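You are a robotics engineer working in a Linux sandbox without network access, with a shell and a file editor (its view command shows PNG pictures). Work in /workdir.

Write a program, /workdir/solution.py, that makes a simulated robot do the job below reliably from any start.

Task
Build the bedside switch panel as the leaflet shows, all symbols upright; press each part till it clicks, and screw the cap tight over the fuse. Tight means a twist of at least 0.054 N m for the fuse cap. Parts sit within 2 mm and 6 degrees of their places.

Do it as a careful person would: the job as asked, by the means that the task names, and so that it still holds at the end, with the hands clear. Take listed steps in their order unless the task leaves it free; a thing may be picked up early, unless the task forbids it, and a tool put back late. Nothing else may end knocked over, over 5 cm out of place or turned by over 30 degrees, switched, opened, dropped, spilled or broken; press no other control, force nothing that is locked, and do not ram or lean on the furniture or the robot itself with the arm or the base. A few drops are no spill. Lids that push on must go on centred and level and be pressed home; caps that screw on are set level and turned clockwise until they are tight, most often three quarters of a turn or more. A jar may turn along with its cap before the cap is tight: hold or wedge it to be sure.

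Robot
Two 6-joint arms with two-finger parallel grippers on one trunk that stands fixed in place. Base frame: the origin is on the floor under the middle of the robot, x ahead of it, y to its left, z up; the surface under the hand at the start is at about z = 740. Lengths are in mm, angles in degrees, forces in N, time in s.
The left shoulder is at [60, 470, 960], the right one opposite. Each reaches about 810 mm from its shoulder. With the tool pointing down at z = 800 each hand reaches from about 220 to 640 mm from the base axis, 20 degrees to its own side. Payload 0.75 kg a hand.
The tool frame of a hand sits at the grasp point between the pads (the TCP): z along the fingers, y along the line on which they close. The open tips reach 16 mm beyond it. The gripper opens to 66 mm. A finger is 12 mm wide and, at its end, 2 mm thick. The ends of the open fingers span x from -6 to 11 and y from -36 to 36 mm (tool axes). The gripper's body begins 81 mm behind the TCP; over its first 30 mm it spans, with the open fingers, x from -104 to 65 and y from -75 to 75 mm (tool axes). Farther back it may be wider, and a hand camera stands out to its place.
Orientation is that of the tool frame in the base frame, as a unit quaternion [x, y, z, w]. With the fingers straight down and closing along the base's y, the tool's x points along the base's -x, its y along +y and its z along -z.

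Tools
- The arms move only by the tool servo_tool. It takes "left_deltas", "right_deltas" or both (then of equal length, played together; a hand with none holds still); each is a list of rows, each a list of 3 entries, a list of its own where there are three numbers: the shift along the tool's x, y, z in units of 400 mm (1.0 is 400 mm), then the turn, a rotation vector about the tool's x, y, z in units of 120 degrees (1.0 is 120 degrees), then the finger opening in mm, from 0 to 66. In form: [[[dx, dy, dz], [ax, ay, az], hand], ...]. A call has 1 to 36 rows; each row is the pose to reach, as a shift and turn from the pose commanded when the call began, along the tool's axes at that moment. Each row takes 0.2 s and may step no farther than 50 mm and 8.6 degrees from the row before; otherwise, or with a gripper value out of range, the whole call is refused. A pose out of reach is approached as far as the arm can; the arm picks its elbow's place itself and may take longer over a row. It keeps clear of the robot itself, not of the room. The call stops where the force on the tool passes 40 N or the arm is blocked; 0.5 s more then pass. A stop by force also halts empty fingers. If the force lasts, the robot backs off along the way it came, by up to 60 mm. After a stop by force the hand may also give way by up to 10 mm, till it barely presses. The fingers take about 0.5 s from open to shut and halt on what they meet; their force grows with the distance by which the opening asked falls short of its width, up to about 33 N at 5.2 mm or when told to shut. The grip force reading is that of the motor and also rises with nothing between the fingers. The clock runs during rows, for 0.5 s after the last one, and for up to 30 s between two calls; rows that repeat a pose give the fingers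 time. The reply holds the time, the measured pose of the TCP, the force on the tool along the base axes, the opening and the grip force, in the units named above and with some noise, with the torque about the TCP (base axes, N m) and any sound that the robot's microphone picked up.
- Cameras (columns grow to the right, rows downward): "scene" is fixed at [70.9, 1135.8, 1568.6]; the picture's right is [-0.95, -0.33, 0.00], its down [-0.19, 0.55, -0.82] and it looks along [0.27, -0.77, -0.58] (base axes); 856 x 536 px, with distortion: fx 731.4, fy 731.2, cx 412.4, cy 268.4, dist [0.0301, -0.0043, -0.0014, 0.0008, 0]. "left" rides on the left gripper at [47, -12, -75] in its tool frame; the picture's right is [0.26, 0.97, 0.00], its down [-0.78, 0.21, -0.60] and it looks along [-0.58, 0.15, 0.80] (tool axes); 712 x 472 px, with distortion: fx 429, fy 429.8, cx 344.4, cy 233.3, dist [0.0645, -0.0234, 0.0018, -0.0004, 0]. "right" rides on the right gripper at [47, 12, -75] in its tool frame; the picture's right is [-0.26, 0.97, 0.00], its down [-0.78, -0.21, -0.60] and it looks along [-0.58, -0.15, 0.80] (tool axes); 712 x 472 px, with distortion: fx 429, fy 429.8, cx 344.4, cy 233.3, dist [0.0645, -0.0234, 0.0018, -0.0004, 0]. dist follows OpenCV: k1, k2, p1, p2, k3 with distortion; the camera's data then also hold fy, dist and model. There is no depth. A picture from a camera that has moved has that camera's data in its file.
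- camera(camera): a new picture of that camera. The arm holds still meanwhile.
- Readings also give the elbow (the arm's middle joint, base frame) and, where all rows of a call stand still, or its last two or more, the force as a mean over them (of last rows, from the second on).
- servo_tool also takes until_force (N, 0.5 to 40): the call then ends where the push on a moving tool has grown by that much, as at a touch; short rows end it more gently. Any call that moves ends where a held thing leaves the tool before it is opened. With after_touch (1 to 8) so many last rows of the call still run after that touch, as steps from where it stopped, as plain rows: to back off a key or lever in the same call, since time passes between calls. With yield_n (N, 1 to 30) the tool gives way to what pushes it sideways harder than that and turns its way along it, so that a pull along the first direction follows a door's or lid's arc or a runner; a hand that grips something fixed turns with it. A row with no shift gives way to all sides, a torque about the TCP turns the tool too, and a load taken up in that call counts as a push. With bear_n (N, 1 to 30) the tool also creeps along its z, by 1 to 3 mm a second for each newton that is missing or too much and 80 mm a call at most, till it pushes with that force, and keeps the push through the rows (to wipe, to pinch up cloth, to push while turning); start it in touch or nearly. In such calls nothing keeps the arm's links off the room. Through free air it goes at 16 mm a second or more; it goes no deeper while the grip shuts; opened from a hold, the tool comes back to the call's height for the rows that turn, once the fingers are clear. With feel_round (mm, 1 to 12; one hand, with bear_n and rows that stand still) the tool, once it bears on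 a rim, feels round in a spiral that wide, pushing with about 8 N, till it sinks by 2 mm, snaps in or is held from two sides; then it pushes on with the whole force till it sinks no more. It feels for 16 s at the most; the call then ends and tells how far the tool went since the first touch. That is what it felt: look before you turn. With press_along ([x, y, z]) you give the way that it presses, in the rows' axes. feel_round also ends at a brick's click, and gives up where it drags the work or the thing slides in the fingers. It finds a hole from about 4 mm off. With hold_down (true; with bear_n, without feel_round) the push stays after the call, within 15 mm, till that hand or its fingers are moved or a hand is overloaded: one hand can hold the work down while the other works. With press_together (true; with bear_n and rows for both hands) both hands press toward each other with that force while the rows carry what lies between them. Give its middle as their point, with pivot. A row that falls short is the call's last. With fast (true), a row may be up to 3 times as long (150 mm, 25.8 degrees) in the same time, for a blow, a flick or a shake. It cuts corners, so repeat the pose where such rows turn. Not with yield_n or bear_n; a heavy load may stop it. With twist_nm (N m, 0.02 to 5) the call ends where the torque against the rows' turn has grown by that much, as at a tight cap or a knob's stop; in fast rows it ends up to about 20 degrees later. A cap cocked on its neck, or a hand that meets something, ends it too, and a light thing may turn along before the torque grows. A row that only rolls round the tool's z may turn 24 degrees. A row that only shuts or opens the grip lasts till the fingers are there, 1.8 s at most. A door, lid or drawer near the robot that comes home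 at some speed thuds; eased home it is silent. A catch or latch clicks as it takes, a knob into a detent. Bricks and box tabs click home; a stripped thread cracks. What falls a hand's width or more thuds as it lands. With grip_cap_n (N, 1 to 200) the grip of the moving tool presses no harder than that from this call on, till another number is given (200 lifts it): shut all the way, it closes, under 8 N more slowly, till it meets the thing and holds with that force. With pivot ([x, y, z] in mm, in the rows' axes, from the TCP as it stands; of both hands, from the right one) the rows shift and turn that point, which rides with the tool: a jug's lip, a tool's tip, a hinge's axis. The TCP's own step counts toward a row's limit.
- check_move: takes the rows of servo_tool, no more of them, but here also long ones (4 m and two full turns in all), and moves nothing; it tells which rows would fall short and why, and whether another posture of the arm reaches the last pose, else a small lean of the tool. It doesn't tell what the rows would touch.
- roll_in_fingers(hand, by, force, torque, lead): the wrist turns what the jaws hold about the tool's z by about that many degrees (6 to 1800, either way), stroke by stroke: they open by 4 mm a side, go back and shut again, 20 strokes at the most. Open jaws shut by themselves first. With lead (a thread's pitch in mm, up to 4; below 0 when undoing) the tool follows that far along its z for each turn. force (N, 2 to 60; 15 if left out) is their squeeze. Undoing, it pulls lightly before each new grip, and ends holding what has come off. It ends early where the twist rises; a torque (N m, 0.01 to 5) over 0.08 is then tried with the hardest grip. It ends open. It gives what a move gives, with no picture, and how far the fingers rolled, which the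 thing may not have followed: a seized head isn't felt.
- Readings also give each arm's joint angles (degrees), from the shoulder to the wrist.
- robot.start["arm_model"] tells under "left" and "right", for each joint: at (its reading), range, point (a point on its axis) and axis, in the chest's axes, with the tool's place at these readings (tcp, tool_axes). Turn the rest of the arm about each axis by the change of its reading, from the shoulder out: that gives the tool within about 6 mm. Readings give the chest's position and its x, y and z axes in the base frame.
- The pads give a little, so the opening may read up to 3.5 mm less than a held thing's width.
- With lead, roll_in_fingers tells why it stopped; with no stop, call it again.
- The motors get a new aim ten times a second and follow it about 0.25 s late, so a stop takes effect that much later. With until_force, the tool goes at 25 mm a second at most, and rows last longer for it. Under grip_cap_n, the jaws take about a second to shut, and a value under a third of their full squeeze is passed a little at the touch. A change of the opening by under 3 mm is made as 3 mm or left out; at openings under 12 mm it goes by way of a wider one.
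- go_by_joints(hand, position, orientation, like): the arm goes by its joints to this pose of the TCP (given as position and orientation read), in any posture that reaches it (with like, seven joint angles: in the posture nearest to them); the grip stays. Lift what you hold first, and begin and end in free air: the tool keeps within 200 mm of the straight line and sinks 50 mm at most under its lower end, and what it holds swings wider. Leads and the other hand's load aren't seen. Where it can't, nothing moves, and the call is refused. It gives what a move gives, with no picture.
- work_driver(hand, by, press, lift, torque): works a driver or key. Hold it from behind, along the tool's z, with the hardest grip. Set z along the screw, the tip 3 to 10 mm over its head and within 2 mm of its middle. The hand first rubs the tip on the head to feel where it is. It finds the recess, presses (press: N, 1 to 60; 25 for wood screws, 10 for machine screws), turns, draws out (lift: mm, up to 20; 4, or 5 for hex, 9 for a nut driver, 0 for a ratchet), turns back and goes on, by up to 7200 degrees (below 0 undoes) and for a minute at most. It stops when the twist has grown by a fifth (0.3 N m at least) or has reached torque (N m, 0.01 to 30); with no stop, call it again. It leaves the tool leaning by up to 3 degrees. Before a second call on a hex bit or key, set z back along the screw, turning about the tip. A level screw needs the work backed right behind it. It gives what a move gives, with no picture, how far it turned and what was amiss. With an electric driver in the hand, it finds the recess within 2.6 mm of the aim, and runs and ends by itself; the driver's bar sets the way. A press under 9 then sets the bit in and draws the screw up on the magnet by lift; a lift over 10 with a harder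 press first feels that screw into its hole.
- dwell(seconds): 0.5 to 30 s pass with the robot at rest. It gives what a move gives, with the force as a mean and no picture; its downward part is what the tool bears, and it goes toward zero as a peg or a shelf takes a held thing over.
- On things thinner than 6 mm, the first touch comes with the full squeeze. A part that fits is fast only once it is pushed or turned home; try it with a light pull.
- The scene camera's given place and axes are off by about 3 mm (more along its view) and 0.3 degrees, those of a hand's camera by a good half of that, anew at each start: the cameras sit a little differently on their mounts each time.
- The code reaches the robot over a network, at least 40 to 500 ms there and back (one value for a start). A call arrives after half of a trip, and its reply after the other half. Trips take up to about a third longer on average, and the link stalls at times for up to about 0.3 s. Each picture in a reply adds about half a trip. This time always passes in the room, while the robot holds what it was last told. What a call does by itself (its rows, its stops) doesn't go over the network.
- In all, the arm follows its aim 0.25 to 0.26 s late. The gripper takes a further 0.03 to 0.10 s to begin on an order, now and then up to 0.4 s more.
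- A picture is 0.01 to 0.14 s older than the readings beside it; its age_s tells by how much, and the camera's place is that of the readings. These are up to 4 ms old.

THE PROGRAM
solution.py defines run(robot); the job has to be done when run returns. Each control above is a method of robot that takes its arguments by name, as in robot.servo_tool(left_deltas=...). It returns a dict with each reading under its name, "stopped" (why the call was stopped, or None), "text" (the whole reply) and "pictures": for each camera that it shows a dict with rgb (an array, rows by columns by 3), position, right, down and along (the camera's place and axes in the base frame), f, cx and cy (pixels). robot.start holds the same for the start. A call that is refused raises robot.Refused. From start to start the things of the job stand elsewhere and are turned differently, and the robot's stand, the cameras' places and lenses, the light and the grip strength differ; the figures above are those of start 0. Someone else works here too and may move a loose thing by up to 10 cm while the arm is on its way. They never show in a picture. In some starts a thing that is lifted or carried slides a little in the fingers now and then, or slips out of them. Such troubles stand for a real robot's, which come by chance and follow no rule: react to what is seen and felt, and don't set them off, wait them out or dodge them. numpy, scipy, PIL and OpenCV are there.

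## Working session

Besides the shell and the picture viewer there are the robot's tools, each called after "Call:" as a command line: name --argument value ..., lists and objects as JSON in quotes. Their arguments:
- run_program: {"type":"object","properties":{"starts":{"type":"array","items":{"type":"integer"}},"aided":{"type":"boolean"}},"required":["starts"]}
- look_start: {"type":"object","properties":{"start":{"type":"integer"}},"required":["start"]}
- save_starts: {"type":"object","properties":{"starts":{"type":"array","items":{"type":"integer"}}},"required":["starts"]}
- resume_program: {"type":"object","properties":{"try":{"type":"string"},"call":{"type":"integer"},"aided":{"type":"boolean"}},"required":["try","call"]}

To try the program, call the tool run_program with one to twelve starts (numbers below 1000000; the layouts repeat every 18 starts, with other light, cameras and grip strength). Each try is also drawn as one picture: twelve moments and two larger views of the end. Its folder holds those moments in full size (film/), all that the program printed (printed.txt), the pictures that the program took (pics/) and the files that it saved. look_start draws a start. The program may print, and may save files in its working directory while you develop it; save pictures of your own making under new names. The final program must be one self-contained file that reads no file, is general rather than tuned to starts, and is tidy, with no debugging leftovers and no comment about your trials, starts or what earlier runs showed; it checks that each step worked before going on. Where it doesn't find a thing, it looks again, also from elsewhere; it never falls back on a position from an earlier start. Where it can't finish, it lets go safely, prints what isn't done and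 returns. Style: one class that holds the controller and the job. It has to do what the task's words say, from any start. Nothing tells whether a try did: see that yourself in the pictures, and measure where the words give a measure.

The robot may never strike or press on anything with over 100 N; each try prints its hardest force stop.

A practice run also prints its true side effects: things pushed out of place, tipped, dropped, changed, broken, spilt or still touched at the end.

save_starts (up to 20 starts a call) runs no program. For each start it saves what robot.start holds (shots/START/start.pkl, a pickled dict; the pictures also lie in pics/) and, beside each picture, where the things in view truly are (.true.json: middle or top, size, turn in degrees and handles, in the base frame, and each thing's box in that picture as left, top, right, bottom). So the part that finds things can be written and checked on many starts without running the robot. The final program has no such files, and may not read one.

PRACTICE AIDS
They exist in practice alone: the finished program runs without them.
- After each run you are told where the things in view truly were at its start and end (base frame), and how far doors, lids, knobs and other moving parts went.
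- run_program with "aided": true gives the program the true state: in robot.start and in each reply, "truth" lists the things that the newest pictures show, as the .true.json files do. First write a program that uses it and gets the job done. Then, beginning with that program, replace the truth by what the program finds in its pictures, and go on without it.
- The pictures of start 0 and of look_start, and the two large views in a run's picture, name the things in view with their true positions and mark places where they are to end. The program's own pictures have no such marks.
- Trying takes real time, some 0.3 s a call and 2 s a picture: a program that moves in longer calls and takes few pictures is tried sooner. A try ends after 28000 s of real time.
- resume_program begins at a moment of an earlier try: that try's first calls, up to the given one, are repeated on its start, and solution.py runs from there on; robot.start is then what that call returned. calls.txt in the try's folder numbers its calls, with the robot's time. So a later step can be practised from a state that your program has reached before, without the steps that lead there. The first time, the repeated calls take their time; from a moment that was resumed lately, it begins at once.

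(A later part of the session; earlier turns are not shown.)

```bash
cd /workdir; cat src/f_fit.py src/g_calibrate.py src/h_search.py src/i_map.py
```

```text
    # ------------------------------------------------------------ fitting shapes to edges

    def seen_edges(self, picture, camera, thing, pose, others=()):
        """Indices of the edge points of a thing that nothing known hides from the camera."""
        shape = thing.shape
        ways = unit((inv(pose) @ camera)[:3, 3] - shape.points)
        facing = np.einsum('nfk,nk->nf', shape.faces, ways) > 0.03
        rounded = (shape.faces[:, 0] * shape.faces[:, 1]).sum(-1) > 0.6
        index = np.nonzero((~rounded | (facing[:, 0] != facing[:, 1]))
                           & shows(picture, project(picture, camera, apply(pose, shape.points))))[0]
        for planes, place in [(shape.planes, pose)] + [(other.shape.planes, other.pose) for other in others]:
            move = inv(place) @ pose
            hits = cast(planes, apply(move, shape.points[index]), ways[index] @ move[:3, :3].T, 0.15)
            index = index[np.isinf(hits).all(1)]
        return index

    def match_edges(self, picture, camera, shape, pose, index, reach, hub):
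        """For edge points: how a small move of the thing about a hub shifts each across its edge, how far off the
        picture has that edge (pixels), and how distinct it is there."""
        points = apply(pose, shape.points[index])
        at = project(picture, camera, points)
        along = unit(project(picture, camera, points + 0.1 * shape.along[index] @ pose[:3, :3].T) - at)
        across = along @ [[0, 1], [-1, 0]]
        rates = np.stack([((project(picture, camera, points + 0.01 * axis) - at) * across).sum(-1) / 0.01
                          for axis in (X, Y, Z)], -1)
        rates = np.c_[rates, np.radians(np.cross(points - hub, rates))]
        steps = np.arange(-int(2.5 * reach) - 3, int(2.5 * reach) + 3.1, 0.5)
        profile = sum(sample(picture.rgb, at[:, None] + steps[:, None] * across[:, None] + k * along[:, None])
                      for k in (-2, 0, 2)) / 3
        slope = norm(profile[:, 2:] - profile[:, :-2], axis=-1)
        low, peak, high, steps = slope[:, :-2], slope[:, 1:-1], slope[:, 2:], steps[2:-2]
        merit = (peak > low) * (peak >= high) * peak / (peak + 8) * np.exp(-0.3 * (steps / reach) ** 2)
        best = np.arange(len(at)), merit.argmax(1)
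        low, peak, high = low[best], peak[best], high[best]
        offset = steps[best[1]] + np.clip(0.25 * (low - high) / np.minimum(low - 2 * peak + high, -1e-6), -1, 1)
        return rates, offset, (merit[best] > 0) * peak ** 2 / (peak ** 2 + 36)

    def fit(self, thing, pictures, freedom=FLAT, pose=None, others=(), reach=5.0, joint=None):
        """Shifts and turns a thing's shape onto its edges in pictures. freedom: the spread allowed along and about
        x, y and z, or the axes of a joint on the thing. Gives the pose, the share of edges met, their number and
        the fit's stiffness."""
        pose = start = thing.pose if pose is None else pose
        pivot, axes = (0 * Z, np.eye(3)) if joint is None else (joint[:3, 3], (pose @ joint)[:3, :3])
        axes = np.kron(np.eye(2), axes)
        cameras, stiff = [self.camera(picture) for picture in pictures], axes / np.square(freedom) @ axes.T
        for count, reach in enumerate(np.geomspace(reach, 1, 9)):
            if count in (0, 5):
                seen = [self.seen_edges(p, c, thing, pose, others) for p, c in zip(pictures, cameras)]
            hub = apply(pose, pivot)[0]
            parts = [self.match_edges(p, c, thing.shape, pose, index, reach, hub)
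                     for p, c, index in zip(pictures, cameras, seen) if len(index)]
            if not parts:
                return Record(pose=start, share=0.0, count=0, stiff=stiff)
            rates, offset, weight = (np.concatenate(part) for part in zip(*parts))
            gone = np.r_[hub - apply(start, pivot)[0], to_vector(pose @ inv(start))[3:]]
            step = np.zeros(6)
            for _ in range(4):
                pull = rates.T * weight / (1 + ((offset - rates @ step) / (0.6 * reach)) ** 2) / (2 * reach ** 2)
                step = np.linalg.solve(pull @ rates + stiff, pull @ offset - stiff @ gone)
            pose = shift(*hub) @ from_vector(step) @ shift(*-hub) @ pose
        return Record(pose=pose, share=(weight * (abs(offset) < 1.2)).mean(), count=len(weight), stiff=pull @ rates)

    # ------------------------------------------------------------ calibration

    def sight(self, picture, thing, pose):
        """How a big part lies before a camera, if its edges show that well."""
        fit = self.fit(thing, [picture], FREE, pose, reach=7)
        fit = self.fit(thing, [picture], FREE, fit.pose, reach=2.5)
        if fit.share < 0.5 or fit.count < 0.2 * len(thing.shape.points):
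            return []
        spread = 4 * inv(fit.stiff + 1e-3 * np.eye(6)) + np.diag([0.3] * 3 + [0.07] * 3) ** 2
        return [Record(hand=picture.hand, q=picture.q, thing=thing, seen=inv(self.camera(picture)) @ fit.pose,
                       weight=inv(np.linalg.cholesky(spread)))]

    def calibrate(self, sightings):
        """Sets the arms' errors and the big parts' places so that the sightings agree. Gives each one's misfit."""
        things = list({id(sighting.thing): sighting.thing for sighting in sightings}.values())
        count = 2 * len(ERROR_SPREAD)

        def misfits(values):
            for arm, errors in zip(self.arms.values(), values[:count].reshape(2, -1)):
                arm.errors = errors * ERROR_SPREAD
            for thing, (x, y, yaw) in zip(things, values[count:].reshape(-1, 3)):
                thing.pose = shift(x, y, TABLE) @ turn('z', yaw)
            seen = np.array([self.camera(s) @ s.seen for s in sightings])
            held = np.array([s.thing.pose for s in sightings])
            gaps = np.c_[(seen - held)[:, :3, 3], to_vector(seen @ inv(held))[:, 3:]]
            gaps = np.einsum('nij,nj->ni', [s.weight for s in sightings], gaps)
            sizes = norm(gaps, axis=1, keepdims=True) + 1e-6
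            return np.r_[(gaps * np.sqrt(np.log1p((sizes / limit) ** 2)) * limit / sizes).ravel(), values[:count]]

        values = np.concatenate([arm.errors / ERROR_SPREAD for arm in self.arms.values()]
                                + [[*thing.pose[:2, 3], heading(thing.pose)] for thing in things])
        for limit in (30, 4):
            values = least_squares(misfits, values, method='lm', ftol=1e-3).x
        return norm(misfits(values)[:-count].reshape(-1, 6), axis=1)

    def calibrate_by(self, pictures, things, rough=False):
        """Calibrates on the big parts in these pictures; rough if the cameras may still be degrees off.
        Gives the sightings that agree and their share."""
        sightings = []
        for picture, thing in product(pictures, things):
            if len(self.seen_edges(picture, self.camera(picture), thing, thing.pose)) > 0.2 * len(thing.shape.points):
                poses = [thing.pose]
                if rough:
                    yaws = heading(thing.pose) + np.arange(-9, 10, 3)
                    poses = [pose for _, pose in self.search(thing, [picture], square(centre(thing), 50), yaws=yaws)]
                sightings += self.sight(picture, thing, poses[0]) if poses else []
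        if not sightings:
            raise Setback('the big parts are not to be seen')
        misfits = self.calibrate(sightings + self.sightings)
        good = [sighting for sighting, misfit in zip(sightings, misfits) if misfit < 4]
        return good, len(good) / len(sightings)

    def keep(self, sightings):
        """Keeps sightings for later calibrations, each tied to its part as that lies now."""
        places = {id(sighting.thing): Record(pose=sighting.thing.pose) for sighting in sightings}
        for sighting in sightings:
            sighting.thing = places[id(sighting.thing)]
        self.sightings += sightings

    # ------------------------------------------------------------ finding things by their colours

    def flatten(self, picture, image, xs, ys, height):
        """An image that belongs to a picture, as it falls on a level grid."""
        grid = np.array([[0, xs[1] - xs[0], xs[0]], [ys[1] - ys[0], 0, ys[0]], [0, 0, TABLE + height], [0, 0, 1]])
        return cv2.warpPerspective(image, picture.lens @ inv(self.camera(picture))[:3] @ grid, (len(ys), len(xs)),
                                   flags=cv2.INTER_LINEAR | cv2.WARP_INVERSE_MAP)

    def covered(self, picture, things):
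        """Mask of the pixels that these things cover."""
        mask, camera = np.zeros_like(picture.mask), self.camera(picture)
        for thing in things:
            corners = apply(thing.pose, thing.shape.corners)
            if apply(inv(camera), corners)[:, 2].min() > 10:
                cv2.fillConvexPoly(mask, cv2.convexHull(np.int32(project(picture, camera, corners))), 1)
        return mask

    def search(self, thing, pictures, region, others=(), odd=False, yaws=None, aloft=False):
        """Likely poses of a part in a region (x from, x to, y from, y to) as (score, pose), best first.
        odd: it may have fallen; aloft: it lies on the panel."""
        kind, shape = thing.kind, thing.shape
        step = np.clip(shape.radius / 10, 1.2, 4)
        half = int((shape.radius + 10) / step)
        span = np.arange(-half, half + 1) * step
        xs, ys = (np.arange(low + span[0], high - span[0], step) for low, high in (region[:2], region[2:]))
        pictures = [p for p in pictures if self.flatten(p, p.mask, xs[::4], ys[::4], 0).any()]
        masks = [p.mask * (1 - self.covered(p, [o for o in others if o.kind not in FLOORS])) for p in pictures]
        floors = [self.covered(p, [o for o in others if o.kind in FLOORS]) for p in pictures]

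        @cache
        def layer(colour, height):
            total, seen = np.full((2, len(xs), len(ys)), 0.01, np.float32) * np.float32([0.3, 1])[:, None, None]
            for picture, mask, floor in zip(pictures, masks, floors):
                likes = picture.likes(colour)
                if colour == 'mat' and floor.any():
                    likes = np.maximum(likes, floor * np.max([picture.likes(c) for c in ('gold', 'wood', 'slate')], 0))
                likes = self.flatten(picture, mask * likes, xs, ys, height)
                if ys[-1] > self.brim:
                    pale = self.flatten(picture, mask * picture.likes('pale'), xs, ys, height) * (ys > self.brim)
                    likes = np.maximum(likes, pale) if colour == 'mat' else likes * (1 - pale)
                total += likes
                seen += self.flatten(picture, mask, xs, ys, height)
            return total / seen

        def share(group, angle):
            spin = cv2.getRotationMatrix2D((half, half), float(angle), 1)
            return sum(cv2.filter2D(image, -1, cv2.warpAffine(np.float32(spots), spin, spots.shape))
                       for spots, image in group)[half:-half, half:-half]

        found = []
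        lifts = (20, 45, 58, 68) if aloft else (0, 10) if kind in ROUND or odd and kind in MODULES else (0,)
        for rest, lift in product(rests(thing, odd), lifts):
            heights, solids = top_view(shape, rest, span, span)
            colours, levels = np.array([colour for colour, _ in shape.solids])[solids], np.round(heights / 5) * 5 + lift
            ring = abs(ndimage.distance_transform_edt(heights < 0) * step - 6) < 3.5
            around = 1 - layer(colours[heights == heights.max()][0], levels.max()) if aloft \
                else np.maximum(layer('mat', lift), layer('mat', levels.max()))
            groups = [[(ring / ring.sum(), around)]]
            for colour in set(colours[heights > 0]):
                own = (colours == colour) & (heights > 0)
                spots = [own & (levels == level) for level in set(levels[own])]
                spots = [spot for spot in spots if spot.sum() > 0.15 * own.sum()]
                groups.append([(spot / np.sum(spots), layer(colour, levels[spot][0])) for spot in spots])
            angles = np.arange(0, 360, 4 if shape.radius > 50 else 10) if yaws is None else yaws
            angles = angles[:1] if kind in ROUND and rest[2, 2] > 0.99 else angles
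            scores = np.array([np.prod([share(group, angle) + 0.15 for group in groups], 0) for angle in angles])
            best = scores.max(0) ** (1 / len(groups)) - 0.15
            peaks = (best > (0.55 if kind == 'cap' else 0.33)) & (best == ndimage.maximum_filter(best, half))
            for i, j in zip(*np.nonzero(peaks)):
                place = shift(xs[half + i], ys[half + j], TABLE + lift) @ turn('z', angles[scores[:, i, j].argmax()])
                trial = Record(shape=shape, pose=place @ rest)
                under = np.array([[*place[:2, 3], TABLE + 7]])
                gap = min((-depth_in(o.shape.planes, apply(inv(o.pose), under))[0] for o in others if o.kind in FLOORS),
                          default=99)
                borne = aloft or gap < (4 if lift else 14 if 0.5 < rest[2, 2] < 0.9 else np.inf)
                if borne and not any(overlap(trial, o) for o in others if o.shape.radius > shape.radius / 2):
                    found.append((best[i, j], trial.pose))
        return sorted(found, key=lambda item: -item[0])

    def others(self, thing, pose=None):
        """The other loose things whose places are known; with a pose, only those near it."""
        return [other for other in self.things if other is not thing and other.pose is not None and not other.fitted
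                and (thing is not self.block or other.kind != 'fuse')
                and (pose is None or norm(centre(other) - pose[:3, 3]) < 40 + thing.shape.radius + other.shape.radius)]

    def ribs(self, pose, pictures):
        """From -1 to 1: how the knob's look speaks for a pose. Its side is striped lengthwise; its ends are plain."""
        lying, votes = abs(pose[2, 2]) < 0.5, []
        angles = np.arctan2(pose[2, 1], pose[2, 0]) + np.linspace(-1, 1, 25) * (0.6 if lying else np.pi)
        rings = [(11, 4), (11, 7), (11, 10)] if lying else [(radius, 15 * (pose[2, 2] > 0)) for radius in (6, 7, 8)]
        points = np.array([prism(radius * np.c_[np.cos(angles), np.sin(angles)], z) for radius, z in rings])
        for picture in pictures:
            pixels = project(picture, self.camera(picture), apply(pose, points))
            if shows(picture, pixels.reshape(-1, 2)).all():
                light = np.log(sample(picture.rgb, pixels).mean(-1) + 6)
                stripes, rest = np.diff(light.mean(0)).std(), np.diff(light - light.mean(0)).std()
                votes.append(np.clip((stripes - 2 * rest) / 0.04 if lying else 0.6 - stripes / 0.12, -1, 1))
        return np.mean(votes) if votes else 0.0

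    def fit_near(self, thing, pictures, pose):
        """Fits a lying thing near a pose; a big one, whose parallel edges can mislead, from several beginnings."""
        others = self.others(thing, pose)
        best = self.fit(thing, pictures, FLAT, pose, others, reach=6)
        for x, y, yaw in sorted(product((0, -9, 9), (0, -9, 9), (0, -6, 6)), key=norm)[1:]:
            if best.share > 0.8 or thing.shape.radius < 50 or len(pictures) > 3:
                break
            fit = self.fit(thing, pictures, FLAT, pose @ shift(x, y) @ turn('z', yaw), others, reach=7)
            best = max(best, fit, key=lambda fit: fit.share * min(fit.count, 100))
        if thing.kind == 'knob':
            best.share += 0.2 * self.ribs(best.pose, pictures)
        return best

    def trials(self, thing, pictures, region, odd=False, slack=0.0):
        """Poses that colours and edges speak for, as (merit, pose), best first; slack lets in poorer ones."""
        trials = []
        for score, pose in self.search(thing, pictures, region, self.others(thing), odd)[:20]:
            if trials and max(merit for merit, _ in trials) > 2 * score + 1.7 + slack:
                break
            fit = self.fit_near(thing, pictures, pose)
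            if fit.count > 10 and fit.share > min(0.45 - slack / 8, 1.2 - score):
                trials.append((2 * score + 2 * fit.share * fit.count / (fit.count + 30), fit.pose))
        return sorted(trials, key=lambda trial: -trial[0])

    def find(self, thing, pictures, region, odd=False):
        """Gives a thing its likeliest pose in a region. False if none is good enough."""
        if thing.kind == 'fuse' and not thing.fallen:
            return self.find(self.block, pictures, np.add(region, (-50, 50, -50, 50))) and self.find_fuse(pictures)
        trials = self.trials(thing, pictures, region, odd)
        if not trials:
            return False
        last, thing.pose = thing.pose, trials[0][1]
        if thing.known and last is not None:
            twins = thing.pose @ symmetries(thing)
            probes = [[0, 0], [0 if thing.kind in ROUND else 20, 0], [0, 20], [1, 1]]
            gaps = norm((twins - last) @ probes, axis=1).max(1)
            thing.pose, thing.known = twins[gaps.argmin()], gaps.min() < 8
        else:
            thing.known = False
        return True

    def share_out(self, pictures):
        """Finds all the modules that are not yet fitted, each at a place of its own."""
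        things = [thing for thing in self.parts if thing.kind in MODULES and not thing.fitted]
        for thing in things:
            thing.pose, thing.known, thing.checked = None, False, False
        trials = [(merit, row, pose) for row, thing in enumerate(things)
                  for merit, pose in self.trials(thing, pictures, AREA, thing.fallen, 0.6)]
        places, poses, merits = [], {}, np.zeros((len(things), len(trials)))
        for merit, row, pose in sorted(trials, key=lambda trial: -trial[0]):
            places.append(apply(pose, things[row].shape.middle)[0])
            column = (norm(np.subtract(places, places[-1]), axis=1) < 27).argmax()
            if not merits[row, column]:
                merits[row, column], poses[row, column] = merit, pose
        for row, column in zip(*linear_sum_assignment(merits, maximize=True)):
            things[row].pose = poses.get((row, column))

    def find_fuse(self, pictures):
        """Tells at which end of its block the fuse stands."""
        fuse = self.part('fuse')
        fit = max((self.fit(fuse, pictures, FLAT * [0.03, 0.03, 1, 1, 1, 0.001], self.block.pose @ shift(0, y, 4),
                            [self.block], reach=3) for y in (-44, 44)), key=lambda fit: fit.share * (fit.count > 10))
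        if fit.share > 0.22:
            fuse.pose = fit.pose
        return fit.share > 0.22

    def stand_out(self, kind, pose, picture):
        """How well the marks of a kind of part show where they would be at a pose; None if that place is hidden."""
        (way, size, places), camera, tone = MARKS[kind], self.camera(picture), np.float32(picture.tone)
        places, colour = np.array(places), SHAPES[kind].solids[-1][0]
        spot = box(np.linspace(-5, 5, 11), np.linspace(-3, 3, 9), [0]) if way is PATTERN \
            else prism([*circle(0.45 * size), *circle(0.85 * size)], 0)
        face = prism([*circle(5.5), *circle(7.5)], 0) if kind in ROUND \
            else box(np.linspace(-7, 7, 5), np.linspace(-18, 18, 13), places[:1, 2])
        face, marks = (project(picture, camera, apply(pose, points))
                       for points in (face, np.vstack(places[:, None] + spot)))
        facing = unit(camera[:3, 3] - pose[:3, 3]) @ pose[:3, 2] * (-1 if kind in ROUND else 1)
        if facing < 0.4 or not shows(picture, marks).all():
            return None
        plain, marks = np.median(sample(tone, face[None])[0, shows(picture, face)], 0), sample(tone, marks[None])[0]
        if likeness(np.r_[plain[:2], TONES[colour][3]], colour) < 0.03:
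            return 0.0
        if way is PATTERN:
            return 3 * norm(marks - (spot + Z) @ np.linalg.lstsq(spot + Z, marks, rcond=None)[0], axis=1).mean()
        return (marks.mean(0) - plain) @ way

    def read_face(self, thing, picture):
        """Tells by its marks which part a thing is and which way round it lies. False if they don't show.
        A reading that goes against an earlier one has to be borne out by another."""
        alike = next(group for group in (NARROW, WIDE, [thing.kind]) if thing.kind in group)
        flips = symmetries(thing)
        twins = [thing] + [part for part in self.parts if part.kind in alike and not part.fitted and part is not thing]
        readings = [(self.stand_out(twin.kind, pose, picture), twin, pose)
                    for twin, pose in product(twins, thing.pose @ flips)]
        readings = [reading for reading in readings if reading[0] is not None]
        if not readings:
            return False
        value, twin, pose = max(readings, key=lambda reading: reading[0])
        if thing.kind in ROUND:
            thing.pose, thing.known = pose if value > 0.2 else pose @ flips[1], True
        elif value > max(0.2, 2 * max((v for v, t, p in readings if t is twin and p is not pose), default=np.inf)):
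            sure = not thing.known or twin is thing and apart(pose, thing.pose)[1] < 1
            thing.pose, thing.known, thing.checked = twin.pose, twin.known and sure, twin.checked
            twin.pose, twin.known, twin.checked = pose, sure, True
        else:
            return False
        return True

    # ------------------------------------------------------------ free room and reach

    def find_brim(self, pictures):
        """Where, on the left, the green mat gives way to the pale table beside it."""
        xs = np.arange(*AREA[:2], 10)
        mat = np.max([self.flatten(p, p.likes('mat') * p.mask, xs, MAP_Y, 0) > 0.3 for p in pictures], 0)
        return MAP_Y[mat.mean(0) > 0.3].max() - 25

    def carve(self, pictures, blocked=()):
        """Lowers the bound on the height of unknown things wherever a picture sees past it to the table.
        Things on the next table can look like table, so there it comes all the way down only round blocked parts."""
        known, near = self.others(None), spread(stamp(blocked), 60) > 0
        for picture in pictures:
            hidden, white = cv2.dilate(self.covered(picture, known), np.ones((9, 9))), picture.likes('white') > 0.2
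            mat = fill(np.maximum(hidden, picture.likes('mat') > 0.3), 5) * picture.mask
            table, bare = (fill(np.maximum(image, white), 15) * picture.mask for image in (mat, hidden))
            self.mat |= (self.flatten(picture, mat, MAP_X, MAP_Y, 0) > 0.5) & (MAP_Y < self.brim + 45)
            for height in range(0, 80, 8):
                on_mat, on_table, on_bare = (self.flatten(picture, image, MAP_X, MAP_Y, height) > 0.5
                                             for image in (mat, table, bare))
                free = on_mat | on_table & (MAP_Y > self.brim)
                free &= (MAP_Y < self.brim + 55) | (height > 45) | near & on_bare
                self.clutter[free] = np.minimum(self.clutter[free], height)
        self.clutter[:(self.mat.mean(1) > 0.3).argmax() + 4] = 0  # the table ends where the mat does

    def strays(self, hand):
        """Looks whether something lies in the base's lane that is not known to be there."""
        seen, free = np.zeros((2, *self.lane.shape))
        for picture in self.views(hand, self.berth[:3, 3], 340, ((-40, -10), (40, -10))):
            mask = picture.mask * (1 - cv2.dilate(self.covered(picture, self.others(None)), np.ones((21, 21))))
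            seen += self.flatten(picture, mask, MAP_X, MAP_Y, 0)
            free += self.flatten(picture, mask * (likeness(picture.tone, 'mat', 1) > 0.2), MAP_X, MAP_Y, 0)
        odd = (seen > 0.9) & (free < 0.3) & self.lane & (self.mat.mean(1) > 0.3)[:, None]
        return ndimage.binary_erosion(odd, np.ones((5, 5))).any()

    def terrain(self, without=None, among=None):
        """Maps of how high things stand: as they are, and spread by a finger's and by a hand's margin.
        Of the known things they hold all but one, or those given."""
        leaflet = np.float32(np.clip(2.5 * (MAP_X - 750), 0, 300))[:, None]
        heights = np.maximum(np.maximum(self.clutter, leaflet), stamp(self.others(without) if among is None else among))
        return Record(heights=heights, near=spread(heights, 5), wide=spread(heights, 20))

    def room(self, hand, poses):
        """By about how many degrees the arm stays within its bounds at these poses; below zero where it can't."""
        q = self.angles(hand, poses)
        room = np.minimum(q - JOINT_RANGE[0], JOINT_RANGE[1] - q).min(-1)
        for barred in self.arms[hand].barred:
            room = np.minimum(room, np.nan_to_num(abs(q - barred).max(-1), nan=99) - 7)
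        return np.nan_to_num(np.minimum(room, (body_gap(hand, forward(hand, q)) - 14) / 1.5), nan=-99)

    def effort(self, hand, poses, openings=None, terrain=None, margin=0.0):
        """How awkward each tool pose is for an arm: inf if it is out of reach or, given a terrain, blocked."""
        lean = np.degrees(np.arccos(np.clip(-poses[..., 2, 2], -1, 1)))
        cost = np.where(lean < 50, (lean / 70) ** 2, np.inf)
        if terrain:
            for opening in np.unique(openings):
                some = np.isfinite(cost) & (openings == opening)
                body = lowest(poses[some], BODY_POINTS, terrain.wide) - margin
                tight, near = (lowest(poses[some], finger_points(opening), heights) - margin
                               for heights in (terrain.heights, terrain.near))
                cost[some] += np.where((body > 6) & (tight > 1), np.exp(-body.clip(0) / 12) + 0.6 * (near < 1), np.inf)
        some = np.isfinite(cost)
        room = np.minimum(self.room(hand, poses[some]), self.room(hand, shift(z=50) @ poses[some]) + 3)
        cost[some] += np.where(room > 2, 1.5 * np.exp(-room.clip(0) / 9), np.inf)
        return cost
```

```bash
cd /workdir; cat src/b_shapes.py src/c_optics.py
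```

```text
# ---------------------------------------------------------------- shapes: unions of convex solids


def outline(width, length, corner=0.0, at=(0, 0)):
    """Corners of a rectangle, cut off by this much."""
    return [(at[0] + sx * (width / 2 - dx), at[1] + sy * (length / 2 - dy))
            for sx in (-1, 1) for sy in (-1, 1) for dx, dy in {(corner, 0), (0, corner)}]


def circle(radius, at=(0, 0)):
    angle = np.arange(12) * np.pi / 6
    return np.add(at, 1.02 * radius * np.c_[np.cos(angle), np.sin(angle)])


def prism(points, *levels):
    return np.array([(x, y, z) for x, y in points for z in levels], float)


def box(x, y, z):
    return prism([(a, b) for a in x for b in y], *z)


def walls(width, length, corner, inner_x, inner_y, z):
    """Four solids round a rectangular hole."""
    outer = outline(width, length, corner)
    ends = [[p for p in outer if p[0] * s > 0] + [(s * inner_x, -length / 2), (s * inner_x, length / 2)]
            for s in (-1, 1)]
    return [prism(end, *z) for end in ends] + \
           [box((-inner_x, inner_x), (s * inner_y, s * length / 2), z) for s in (-1, 1)]


def make_shape(*groups, step=2.5):
    """A shape from (colour, solid, ...) groups: its planes, its corners and points along its edges."""
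    solids = [(colour, solid) for colour, *members in groups for solid in members]
    planes, edges = np.tile([0, 0, 1e-6, -1.0], (len(solids), 14, 1)), []
    for k, (_, corners) in enumerate(solids):
        hull = ConvexHull(corners)
        own = hull.equations[np.unique(hull.equations.round(3), axis=0, return_index=True)[1]]
        planes[k, :len(own)] = own
        for i, j in zip(*np.nonzero(hull.neighbors > np.arange(len(hull.simplices))[:, None])):
            first, second = hull.equations[[i, hull.neighbors[i, j]], :3]
            start, end = corners[np.delete(hull.simplices[i], j)]
            if first @ second < 0.999 and norm(end - start) > 1.2:
                count = max(1, int(norm(end - start) / step))
                edges += [(start + (end - start) * (n + 0.5) / count, (end - start) / norm(end - start), first, second)
                          for n in range(count)]
    points, along, first, second = np.moveaxis(np.array(edges), 1, 0)
    filled = sum(depth_in(planes, points + 0.2 * way) > 0.001
                 for way in (first - second, second - first, first + second))
    keep = filled % 2 == 0  # an outer or an inner edge, not a mere joint between two solids
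    corners = np.vstack([solid for _, solid in solids])
    return Record(solids=solids, planes=planes, corners=corners, middle=(corners.min(0) + corners.max(0)) / 2,
                  radius=norm(np.ptp(corners, axis=0)) / 2, points=points[keep], along=along[keep],
                  faces=np.stack([first, second], 1)[keep])


def depth_in(planes, points):
    """How deep the points lie in the solids; below zero about how far outside."""
    return -(points @ planes[:, :, :3].reshape(-1, 3).T + planes[:, :, 3].ravel()) \
        .reshape(len(points), len(planes), -1).max(2).min(1)


def cast(planes, origins, ways, shrink=0.0):
    """How far each ray runs till it enters each solid (inf if it does not)."""
    height = np.einsum('spk,nk->nsp', planes[..., :3], origins) + planes[..., 3] + shrink
    rate = np.einsum('spk,nk->nsp', planes[..., :3], ways) + 1e-9
    enter = np.where(rate < 0, -height / rate, 0).max(2)
    leave = np.where(rate > 0, -height / rate, np.inf).min(2)
    return np.where(enter < leave, enter, np.inf)


PITCH, ROW, FACE = 22.5, 35.0, 30.8
BASE_SWING = 120.0  # about how far from its middle the table's friction holds the base


def module_shape(width, colour, *extra):
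    body = np.vstack([prism(outline(width - 6.3, 36.2), 0), prism(outline(width - 2.5, 40), 2.5, 21)])
    return make_shape(('dark', body), (colour, prism(outline(width, 44.8), 21, FACE)), *extra)


def switch_shape(colour):
    rocker = np.vstack([prism(outline(19.7, 41.8), FACE), box((-9.85, 9.85), [-20.9], [FACE + 3.9]),
                        box((-9.85, 9.85), [20.9], [FACE + 0.7])])
    return module_shape(21.8, colour, (colour, rocker))


def frame_shape():
    z = (5, 10.6)
    bars = [box((s * (x - 1), s * (x + 1)), (s * 14.5, s * 55.5), z) for s in (-1, 1) for x in (-45, -22.5, 0, 22.5)]
    arrow = prism([(-12, -58.5), (12, -58.5), (0, -72)], 10.6, 10.9)
    lips = [box((-60, 60), (s * 65, s * 67), (0, 5)) for s in (-1, 1)]
    return make_shape(('slate', *walls(198, 148, 3, 66.5, 55.5, z), box((-66.5, 66.5), (-14.5, 14.5), z), *bars, *lips),
                      ('yellow', arrow), step=5)


def cover_shape():
    z = (4, 9.6)
    return make_shape(('gold', *walls(206, 156, 4, 68.5, 58.25, z), box((-68.5, 68.5), (-11.75, 11.75), z),
                       *walls(206, 156, 4, 99, 75, (0, 4))), step=4)


def base_shape():
    gland = apply(shift(0, -74, 31) @ turn('x', 90), prism(circle(11), 0, 13))
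    return make_shape(('brown', prism(outline(216, 172, 2), 0, 15.5)), ('black', gland),
                      ('cream', *walls(198, 148, 3, 95, 70, (15.5, 52)), box((-95, 95), (-70, 70), (15.5, 19))), step=6)


SHAPES = {
    'base': base_shape(), 'frame': frame_shape(), 'cover': cover_shape(),
    'block': make_shape(('wood', prism(outline(64, 112), 0, 10)), step=5),
    'light': switch_shape('white'), 'lamp': switch_shape('grey'), 'cooling': switch_shape('blue'),
    'privacy': switch_shape('red'), 'housekeeping': switch_shape('green'),
    'charger': module_shape(21.8, 'sooty'), 'socket': module_shape(44.5, 'white'),
    'holder': module_shape(21.8, 'yellow', ('yellow', prism(circle(5.5), FACE, 36))),
    'regulator': module_shape(44.5, 'white', ('white', prism(circle(3), FACE, 42))),
    'knob': make_shape(('steel', prism(circle(11.5), 0, 15)), step=1.5),
    'cap': make_shape(('black', prism(circle(8.6), 0, 19)), step=1.5),
    'fuse': make_shape(('steel', prism(circle(2.55), 0, 5), prism(circle(2.3), 1, 24), prism(circle(2.55), 20, 25)),
                       step=1.2),
}
BULK = make_shape(('cream', prism(outline(206, 156), 0, 75)), step=50)  # the room that the built panel takes
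HALO = make_shape(('cream', prism(circle(60), 0, 2)), step=50)  # the room that is kept free round a part

ROCKERS = ('light', 'lamp', 'cooling', 'privacy', 'housekeeping')
NARROW = ROCKERS + ('charger', 'holder')
WIDE, ROUND, PLATES = ('socket', 'regulator'), ('knob', 'cap', 'fuse'), ('frame', 'cover')
MODULES, FLOORS = NARROW + WIDE, PLATES + ('block',)
SMALL = MODULES + ('knob', 'cap')


def new_thing(kind, seat=None, pose=None):
    """pose: where it is believed to be; checked: seen from near by; known: its face has been read."""
    return Record(kind=kind, shape=SHAPES[kind], seat=seat, pose=pose, checked=False, known=False, fallen=False,
                  fitted=False)


def centre(thing):
    return apply(thing.pose, thing.shape.middle)[0]


def facing_up(thing):
    """A thing's pose; a round one's spun so that its x points up if it lies."""
    return thing.pose @ turn('z', np.degrees(np.arctan2(thing.pose[2, 1], thing.pose[2, 0])) * (thing.kind in ROUND))


def resting(shape, tilt):
    """The pose in which a shape, tilted so, lies on a level top, centred over the origin."""
    return shift(*-apply(tilt, shape.middle)[0, :2], -apply(tilt, shape.corners)[:, 2].min()) @ tilt


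def symmetries(thing):
    """The turns that leave a small part's outline as it is."""
    if thing.kind in ROUND:
        return shift(*thing.shape.middle) @ turn('y', np.array([0, 180])) @ shift(*-thing.shape.middle)
    return turn('z', np.arange(0, 360, 90 if thing.kind in WIDE else 180))


def rests(thing, odd=False):
    """The ways in which a thing may be lying; odd adds those after a fall."""
    tilts = [np.eye(4)]
    if thing.kind in NARROW + ('knob', 'cap') or odd and thing.kind in WIDE + ROUND:
        tilts.append(turn('y', -90 if thing.kind in ROUND else -86))
    if odd and thing.kind in MODULES:
        tilts += [turn('x', 86), turn('x', 180)]
    if thing.kind == 'knob':
        tilts.append(turn('y', -35))
    return [resting(thing.shape, tilt) for tilt in tilts]


def top_view(shape, pose, xs, ys):
    """Height and solid number of a shape's top over a grid; the height is -inf beside it."""
    origins = np.stack(np.meshgrid(xs, ys, [2000.0], indexing='ij'), -1).reshape(-1, 3)
    hits = cast(shape.planes, apply(inv(pose), origins), np.tile(-pose[2, :3], (len(origins), 1)))
    return (2000 - hits.min(1)).reshape(len(xs), -1), hits.argmin(1).reshape(len(xs), -1)


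def overlap(first, second):
    """Whether two things would share their room."""
    return any(depth_in(b.shape.planes, apply(inv(b.pose) @ a.pose, (a.shape.middle + a.shape.corners) / 2)).max() > 0
               for a, b in ((first, second), (second, first)) if a.shape.radius < 2.5 * b.shape.radius)


def inside(point, thing, margin):
    """Whether a point lies over the outline of a level thing."""
    return (abs(apply(inv(thing.pose), point)[0, :2]) < thing.shape.corners[:, :2].max(0) + margin).all()


# Bars by which the plates can be held: their turn, distance from the middle, width, places along them, greatest lean.
WINDOWS = (-33.75, -11.25, 11.25, 33.75)
BARS = {'frame': [(0, 0, 29, WINDOWS, 24), (0, 64.75, 18.5, WINDOWS, 24), (90, 82.75, 32.5, (-30, 30), 36)],
        'cover': [(0, 0, 23.5, WINDOWS, 36), (0, 68.1, 19.75, WINDOWS, 36), (90, 85.75, 34.5, (-26, 26), 36)]}


def grips(kind):
    """Ways to hold a part: the tool's pose on it, the width between the fingers, and whether it can be fitted so."""
    ways = []
    if kind == 'base':
        for side, along, bearing, lean in product(range(4), range(-78, 79, 13), (0, 180), (0, -18, 18, 33)):
            if abs(along) < (80, 55)[side % 2] and (side or abs(along) > 25):
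                tip = [along, (-72, -97)[side % 2], 38]
                ways.append((turn('z', 90 * side) @ tool_at(tip, bearing, lean), 4, False))
    elif kind in PLATES:
        for spin, across, width, alongs, steepest in BARS[kind]:
            for side, along, bearing, lean in product((1, -1)[:1 + (across > 0)], alongs, (0, 180), range(-36, 37, 12)):
                tip = [along + (1 if bearing else -1) * (1 + lean / 10), side * across,
                       (4.5 if kind == 'frame' else 5.8) + max(0, abs(lean) - 12) / 12]
                if abs(lean) <= steepest:
                    ways.append((turn('z', spin) @ tool_at(tip, bearing, lean), width, abs(lean) < 30))
    elif kind in MODULES:
        for spin, tilt, bearing in product((0, 90), (0, 10, 20, 30, 41, 46, 65, 86, 110, 135, 180), (0, 180)):
            for sign in (1, -1)[:1 + (0 < tilt < 180)]:
                height, beyond = (26 + tilt / 12, 2) if tilt <= 30 else (26, 3 if tilt % 90 < 60 else 5)
                height -= 3 * (60 < tilt < 120)  # so that the fingers don't stand out past the face
                pose = shift(z=height) @ turn('z', spin) @ turn('y', sign * tilt) @ tool_at(-beyond * Z, bearing)
                ways.append((pose, 21.8 if spin and kind in NARROW else 44.8, not spin and tilt <= 30))
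    else:
        width, _, length = np.ptp(SHAPES[kind].corners, axis=0) / [1.02, 1, 1]
        height, steepest = {'knob': (8.5, 25), 'cap': (11, 0), 'fuse': (21, 49)}[kind]
        for spin, tilt, beyond in product(range(0, 360, 30), (0, 12, 25, 41, 49, 68, 90, 131, 139, 180), (4, 1.5)):
            for sign in (1, -1)[:1 + (0 < tilt < 180)]:
                pose = shift(z=height if tilt <= 90 else length - height) @ turn('z', spin) @ turn('y', sign * tilt)
                ways.append((pose @ tool_at(-beyond * Z, 0), width, tilt <= steepest and (beyond > 2 or tilt > 40)))
        for bearing, lean in product((90, 270), (0, -20, 20, -32, 32, -44, 44)):
            ways.append((shift(z=length / 2) @ turn('y', 90) @ tool_at(-Z, bearing, lean), length, False))
    poses, widths, fits = map(np.array, zip(*ways))
    hidden = (poses[:, 2, 0] + 0.4).clip(0) * 3 * (kind == 'fuse')  # it shows best to a camera that is leant down
    return Record(poses=poses, widths=widths, fits=fits, hidden=hidden)


# ---------------------------------------------------------------- the leaflet


def slot(column, row, above=0.0):
    return shift((column - 2.5) * PITCH, row * ROW, 36.6 + above)


LEAFLET = [('frame', shift(z=47)), ('light', slot(0, 1)), ('light', slot(1, 1)), ('lamp', slot(2, 1)),
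           ('cooling', slot(3, 1)), ('regulator', slot(4.5, 1)), ('socket', slot(0.5, -1)), ('charger', slot(2, -1)),
           ('privacy', slot(3, -1)), ('housekeeping', slot(4, -1)), ('holder', slot(5, -1)), ('cover', shift(z=53.6)),
           ('fuse', slot(5, -1, 22)), ('cap', slot(5, -1, 31.7)), ('knob', slot(4.5, 1, 32))]

# Heights over its seat: at which a part is looked at, at which it is lined up, and to which it must then sink.
STAGES = {'frame': (22, [9], [1]), 'module': (44, [37, 24], [17, 10]), 'cover': (28, [19, 14], [11]),
          'fuse': (24, [17], [11, 8.5, 6, 2]), 'cap': (26, [18, 8], [4]), 'knob': (24, [14], [6, 2])}
# Where it is aimed, try by try: toward the shoulder, since a touch drives the hand outward, and across that.
AIMS = [(1.2, 0), (1.8, -0.5), (2, 0.5), (0.3, 0), (1, -1.2), (1, 1.2), (2.7, -1), (2.7, 1),
        (1.5, 0), (3, 0), (0, -1), (0, 1), (1.8, -2), (1.8, 2), (-0.8, 0), (1.5, -0.5)]
# The forces down and across with which it is wiggled where it catches.
WIGGLES = {'module': [(6, 4), (6, 6)], 'fuse': [(2, 4), (3, 5)], 'cap': [(2, 4), (6, 4), (6, 4)],
           'knob': [(2, 4), (3, 6), (6, 5)]}

# What tells a part and which way is up: how its marks stand out in tone, their radius, and their places.
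# On a coloured face, where glare can turn dark print light, any fine pattern counts.
DARKER, LIGHTER, YELLOWER, PATTERN = -Z, Z, -Y, 0 * Z
MARKS = {'light': (YELLOWER, 3, [(0, 7.8, 32.4)]), 'lamp': (DARKER, 3, [(0, 10, 32.4)]),
         'cooling': (PATTERN, 3, [(0, 7.3, 32.4)]), 'privacy': (PATTERN, 5.5, [(0, 7.5, 32.4)]),
         'housekeeping': (PATTERN, 5, [(0, 7.5, 32.4)]), 'charger': (LIGHTER, 3, [(0, 11.5, FACE)]),
         'holder': (PATTERN, 2.5, [(0, -15.5, FACE)]),
         'socket': (DARKER, 2.2, [(0, 12.5, FACE), (-9.6, -9, FACE), (9.6, -9, FACE)]),
         'regulator': (DARKER, 1.5, [(0, 17.9, FACE), (13.7, 11.5, FACE), (17.6, -3.1, FACE)]),
         'knob': (DARKER, 2.5, [(0, 0, 0)]), 'cap': (DARKER, 3.5, [(0, 0, 0)])}

# ---------------------------------------------------------------- pictures

FINGER = [np.array([(-7, 0.8, 16), (8, 0.8, 16), (-7, 3, 16), (8, 3, 16), (-21, 4, -55), (21, 5, -42), (-21, 20, -55),
                    (21, 26, -42)]),
          np.array([(18.5 + x, y, z - 53.5) for x, z in circle(10.7) for y in (6, 36)])]
# Against the mat: log of red over green, of blue over green, range of log brightness, share that glare may wash out.
TONES = {'mat': (0, 0, -0.7, 0.4, 0), 'dark': (0.16, 0.14, -0.7, 0, 0), 'sooty': (0.16, 0.14, -1.5, 0, 0),
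         'black': (0.17, 0.12, -1.8, -0.4, 0), 'slate': (0.13, 0.16, -0.1, 0.4, 0), 'grey': (0.16, 0.14, 0.15, 0.55, 0),
         'steel': (0.17, 0.08, -0.2, 1.5, 0), 'white': (0.21, 0.05, 0.45, 1.5, 0.7), 'cream': (0.22, 0.02, 0, 1.5, 0.7),
         'pale': (0.21, 0.04, 0.3, 0.65, 0), 'gold': (0.48, -0.54, -0.6, 0.2, 0.2),
         'wood': (0.45, -0.29, -0.2, 0.5, 0.2), 'brown': (0.64, -0.27, -1, 0, 0.2), 'red': (1.5, 0, -0.6, 0.4, 0.7),
         'yellow': (0.37, -1.45, 0, 0.8, 0.7), 'green': (-0.78, -0.47, -0.5, 0.2, 0.6),
         'blue': (-0.55, 0.62, -0.3, 0.5, 0.6)}
# How far a fit may shift and turn a shape, along and about x, y and z.
FLAT, NEAR, FREE = np.array([[20, 20, 0.01, 0.01, 0.01, 20], [4, 4, 2, 0.3, 0.3, 2], [20] * 6])
HELD, PINCHED = np.array([[2, 2, 2, 5, 5, 5], [0.7, 1, 0.3, 0.5, 5, 0.5]])


def project(picture, camera, points):
    image = apply(inv(camera), points) @ picture.lens.T
    return image[..., :2] / np.maximum(image[..., 2:], 1)


def sample(image, pixels):
    pixels = np.float32(np.clip(pixels, -99, 9999))
    return np.float32(cv2.remap(image, pixels[..., 0], pixels[..., 1], cv2.INTER_LINEAR))


def shows(picture, pixels):
    return sample(picture.mask, pixels[None])[0] > 0.9


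def blur(image, sigma):
    return cv2.GaussianBlur(image, (0, 0), sigma)


def fill(mask, size):
    """A mask with its gaps up to this size filled."""
    return cv2.morphologyEx(np.float32(mask), cv2.MORPH_CLOSE, np.ones((size, size)))


def given_camera(shot):
    pose = shift(*shot['position'])
    pose[:3, :3] = Rotation.from_matrix(np.transpose([shot['right'], shot['down'], shot['along']])).as_matrix()
    return pose


def tones(rgb):
    """Hue and brightness of each pixel against those of the green mat near it."""
    red, green, blue = np.moveaxis(np.log(blur(rgb, 0.8) + 6), -1, 0)
    tone = np.dstack([red - green, blue - green, (red + green + blue) / 3])
    few = tone[4::8, 4::8]
    greenish = (abs(few[..., 0] + few[..., 1] + 0.32) < 0.13) & (abs(few[..., 0] - few[..., 1] + 0.07) < 0.25)
    usual = np.median(np.vstack([few[greenish & (few[..., 2] > 3.7)], [(-0.19, -0.12, 4.65)] * 20]), 0)
    weight = np.float32(likeness(few - usual, 'mat'))[..., None]
    near = (blur((few - usual) * weight, 10) / (blur(weight, 10)[..., None] + 0.05))
    return np.float32(tone - usual - cv2.resize(near, tone.shape[1::-1]))


def likeness(tone, colour, shade=0.0):
    """From 0 to 1: how well tones suit a colour; shade allows for darker faces."""
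    red, blue, low, high, wash = TONES[colour]
    gap, fade = tone[..., :2] - np.float32([red, blue]), np.float32([0.17 - red, 0.1 - blue])
    if wash:
        gap = (gap - np.clip(gap @ fade / (fade @ fade), 0, wash)[..., None] * fade) / (1 + wash)
    excess = tone[..., 2] - np.clip(tone[..., 2], low - shade, high)
    return np.exp(-200 * (gap[..., 0] ** 2 + gap[..., 1] ** 2) - 35 * excess ** 2)


def square(point, reach):
    return point[0] - reach, point[0] + reach, point[1] - reach, point[1] + reach


# ---------------------------------------------------------------- the work area

AREA = (255, 690, -620, 600)
MAP_X, MAP_Y = np.arange(100, 900, 2.5), np.arange(-800, 800, 2.5)
SURVEY = [(340, 0), (570, 10), (590, 180), (340, 130), (340, 260), (590, 350), (340, 390), (340, 520), (580, 510)]
PANEL_VIEWS = [(270, -70, -10), (200, -20, 10), (200, 25, -25), (240, 70, -10)]  # distance, turn, lean
FINGER_POINTS = np.array([(x, y, z) for z, xs, ys in ((16, (-6, 0.5, 7), (0, 3)), (6, (-8, 1, 11), (0, 6)),
                                                      (-6, (-11, 2, 15), (0, 9)), (-22, (-14, 2, 19), (0, 14)))
                          for x in xs for y in ys], float)
BODY_POINTS = np.array([(x, y, -81) for x in (-104, -70, -36, 0, 33, 65) for y in (-75, -38, 0, 38, 75)]
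                       + [(x, y, -45) for x in (-20, 35) for y in (-56, -30, 30, 56)], float)


def cells(points):
    """Indices of points in a map of the work area."""
    return tuple(np.clip(np.round((points[..., k] - axis[0]) / 2.5).astype(int), 0, len(axis) - 1)
                 for k, axis in enumerate((MAP_X, MAP_Y)))


def stamp(things):
    """Map of the heights of these things."""
    heights = np.zeros((len(MAP_X), len(MAP_Y)), np.float32)
    solids = [apply(thing.pose, solid) for thing in things for _, solid in thing.shape.solids]
    for corners in sorted(solids, key=lambda corners: corners[:, 2].max()):
        hull = cv2.convexHull(np.int32(cells(corners)[::-1]).T.copy())
        cv2.fillConvexPoly(heights, hull, corners[:, 2].max() - TABLE)
    return heights


def spread(heights, reach):
    size = 2 * round(reach / 2.5) + 1
    return cv2.dilate(heights, cv2.getStructuringElement(cv2.MORPH_ELLIPSE, (size, size)))


def lowest(poses, points, heights):
    """How far the lowest of some points that ride on each pose stays above a map."""
    places = apply(poses, points)
    return (places[..., 2] - TABLE - heights[cells(places)]).min(-1)


def finger_points(opening):
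    points = FINGER_POINTS + opening / 2 * Y
    return np.vstack([points, points * [1, -1, 1]])


def foot_points(shape):
    """Points all over the box round a shape."""
    return np.array(list(product(*(np.linspace(low, high, int((high - low) / 20) + 2)
                                   for low, high in zip(shape.corners.min(0), shape.corners.max(0))))))


class Setback(Exception):
    """A step that didn't work out."""
```

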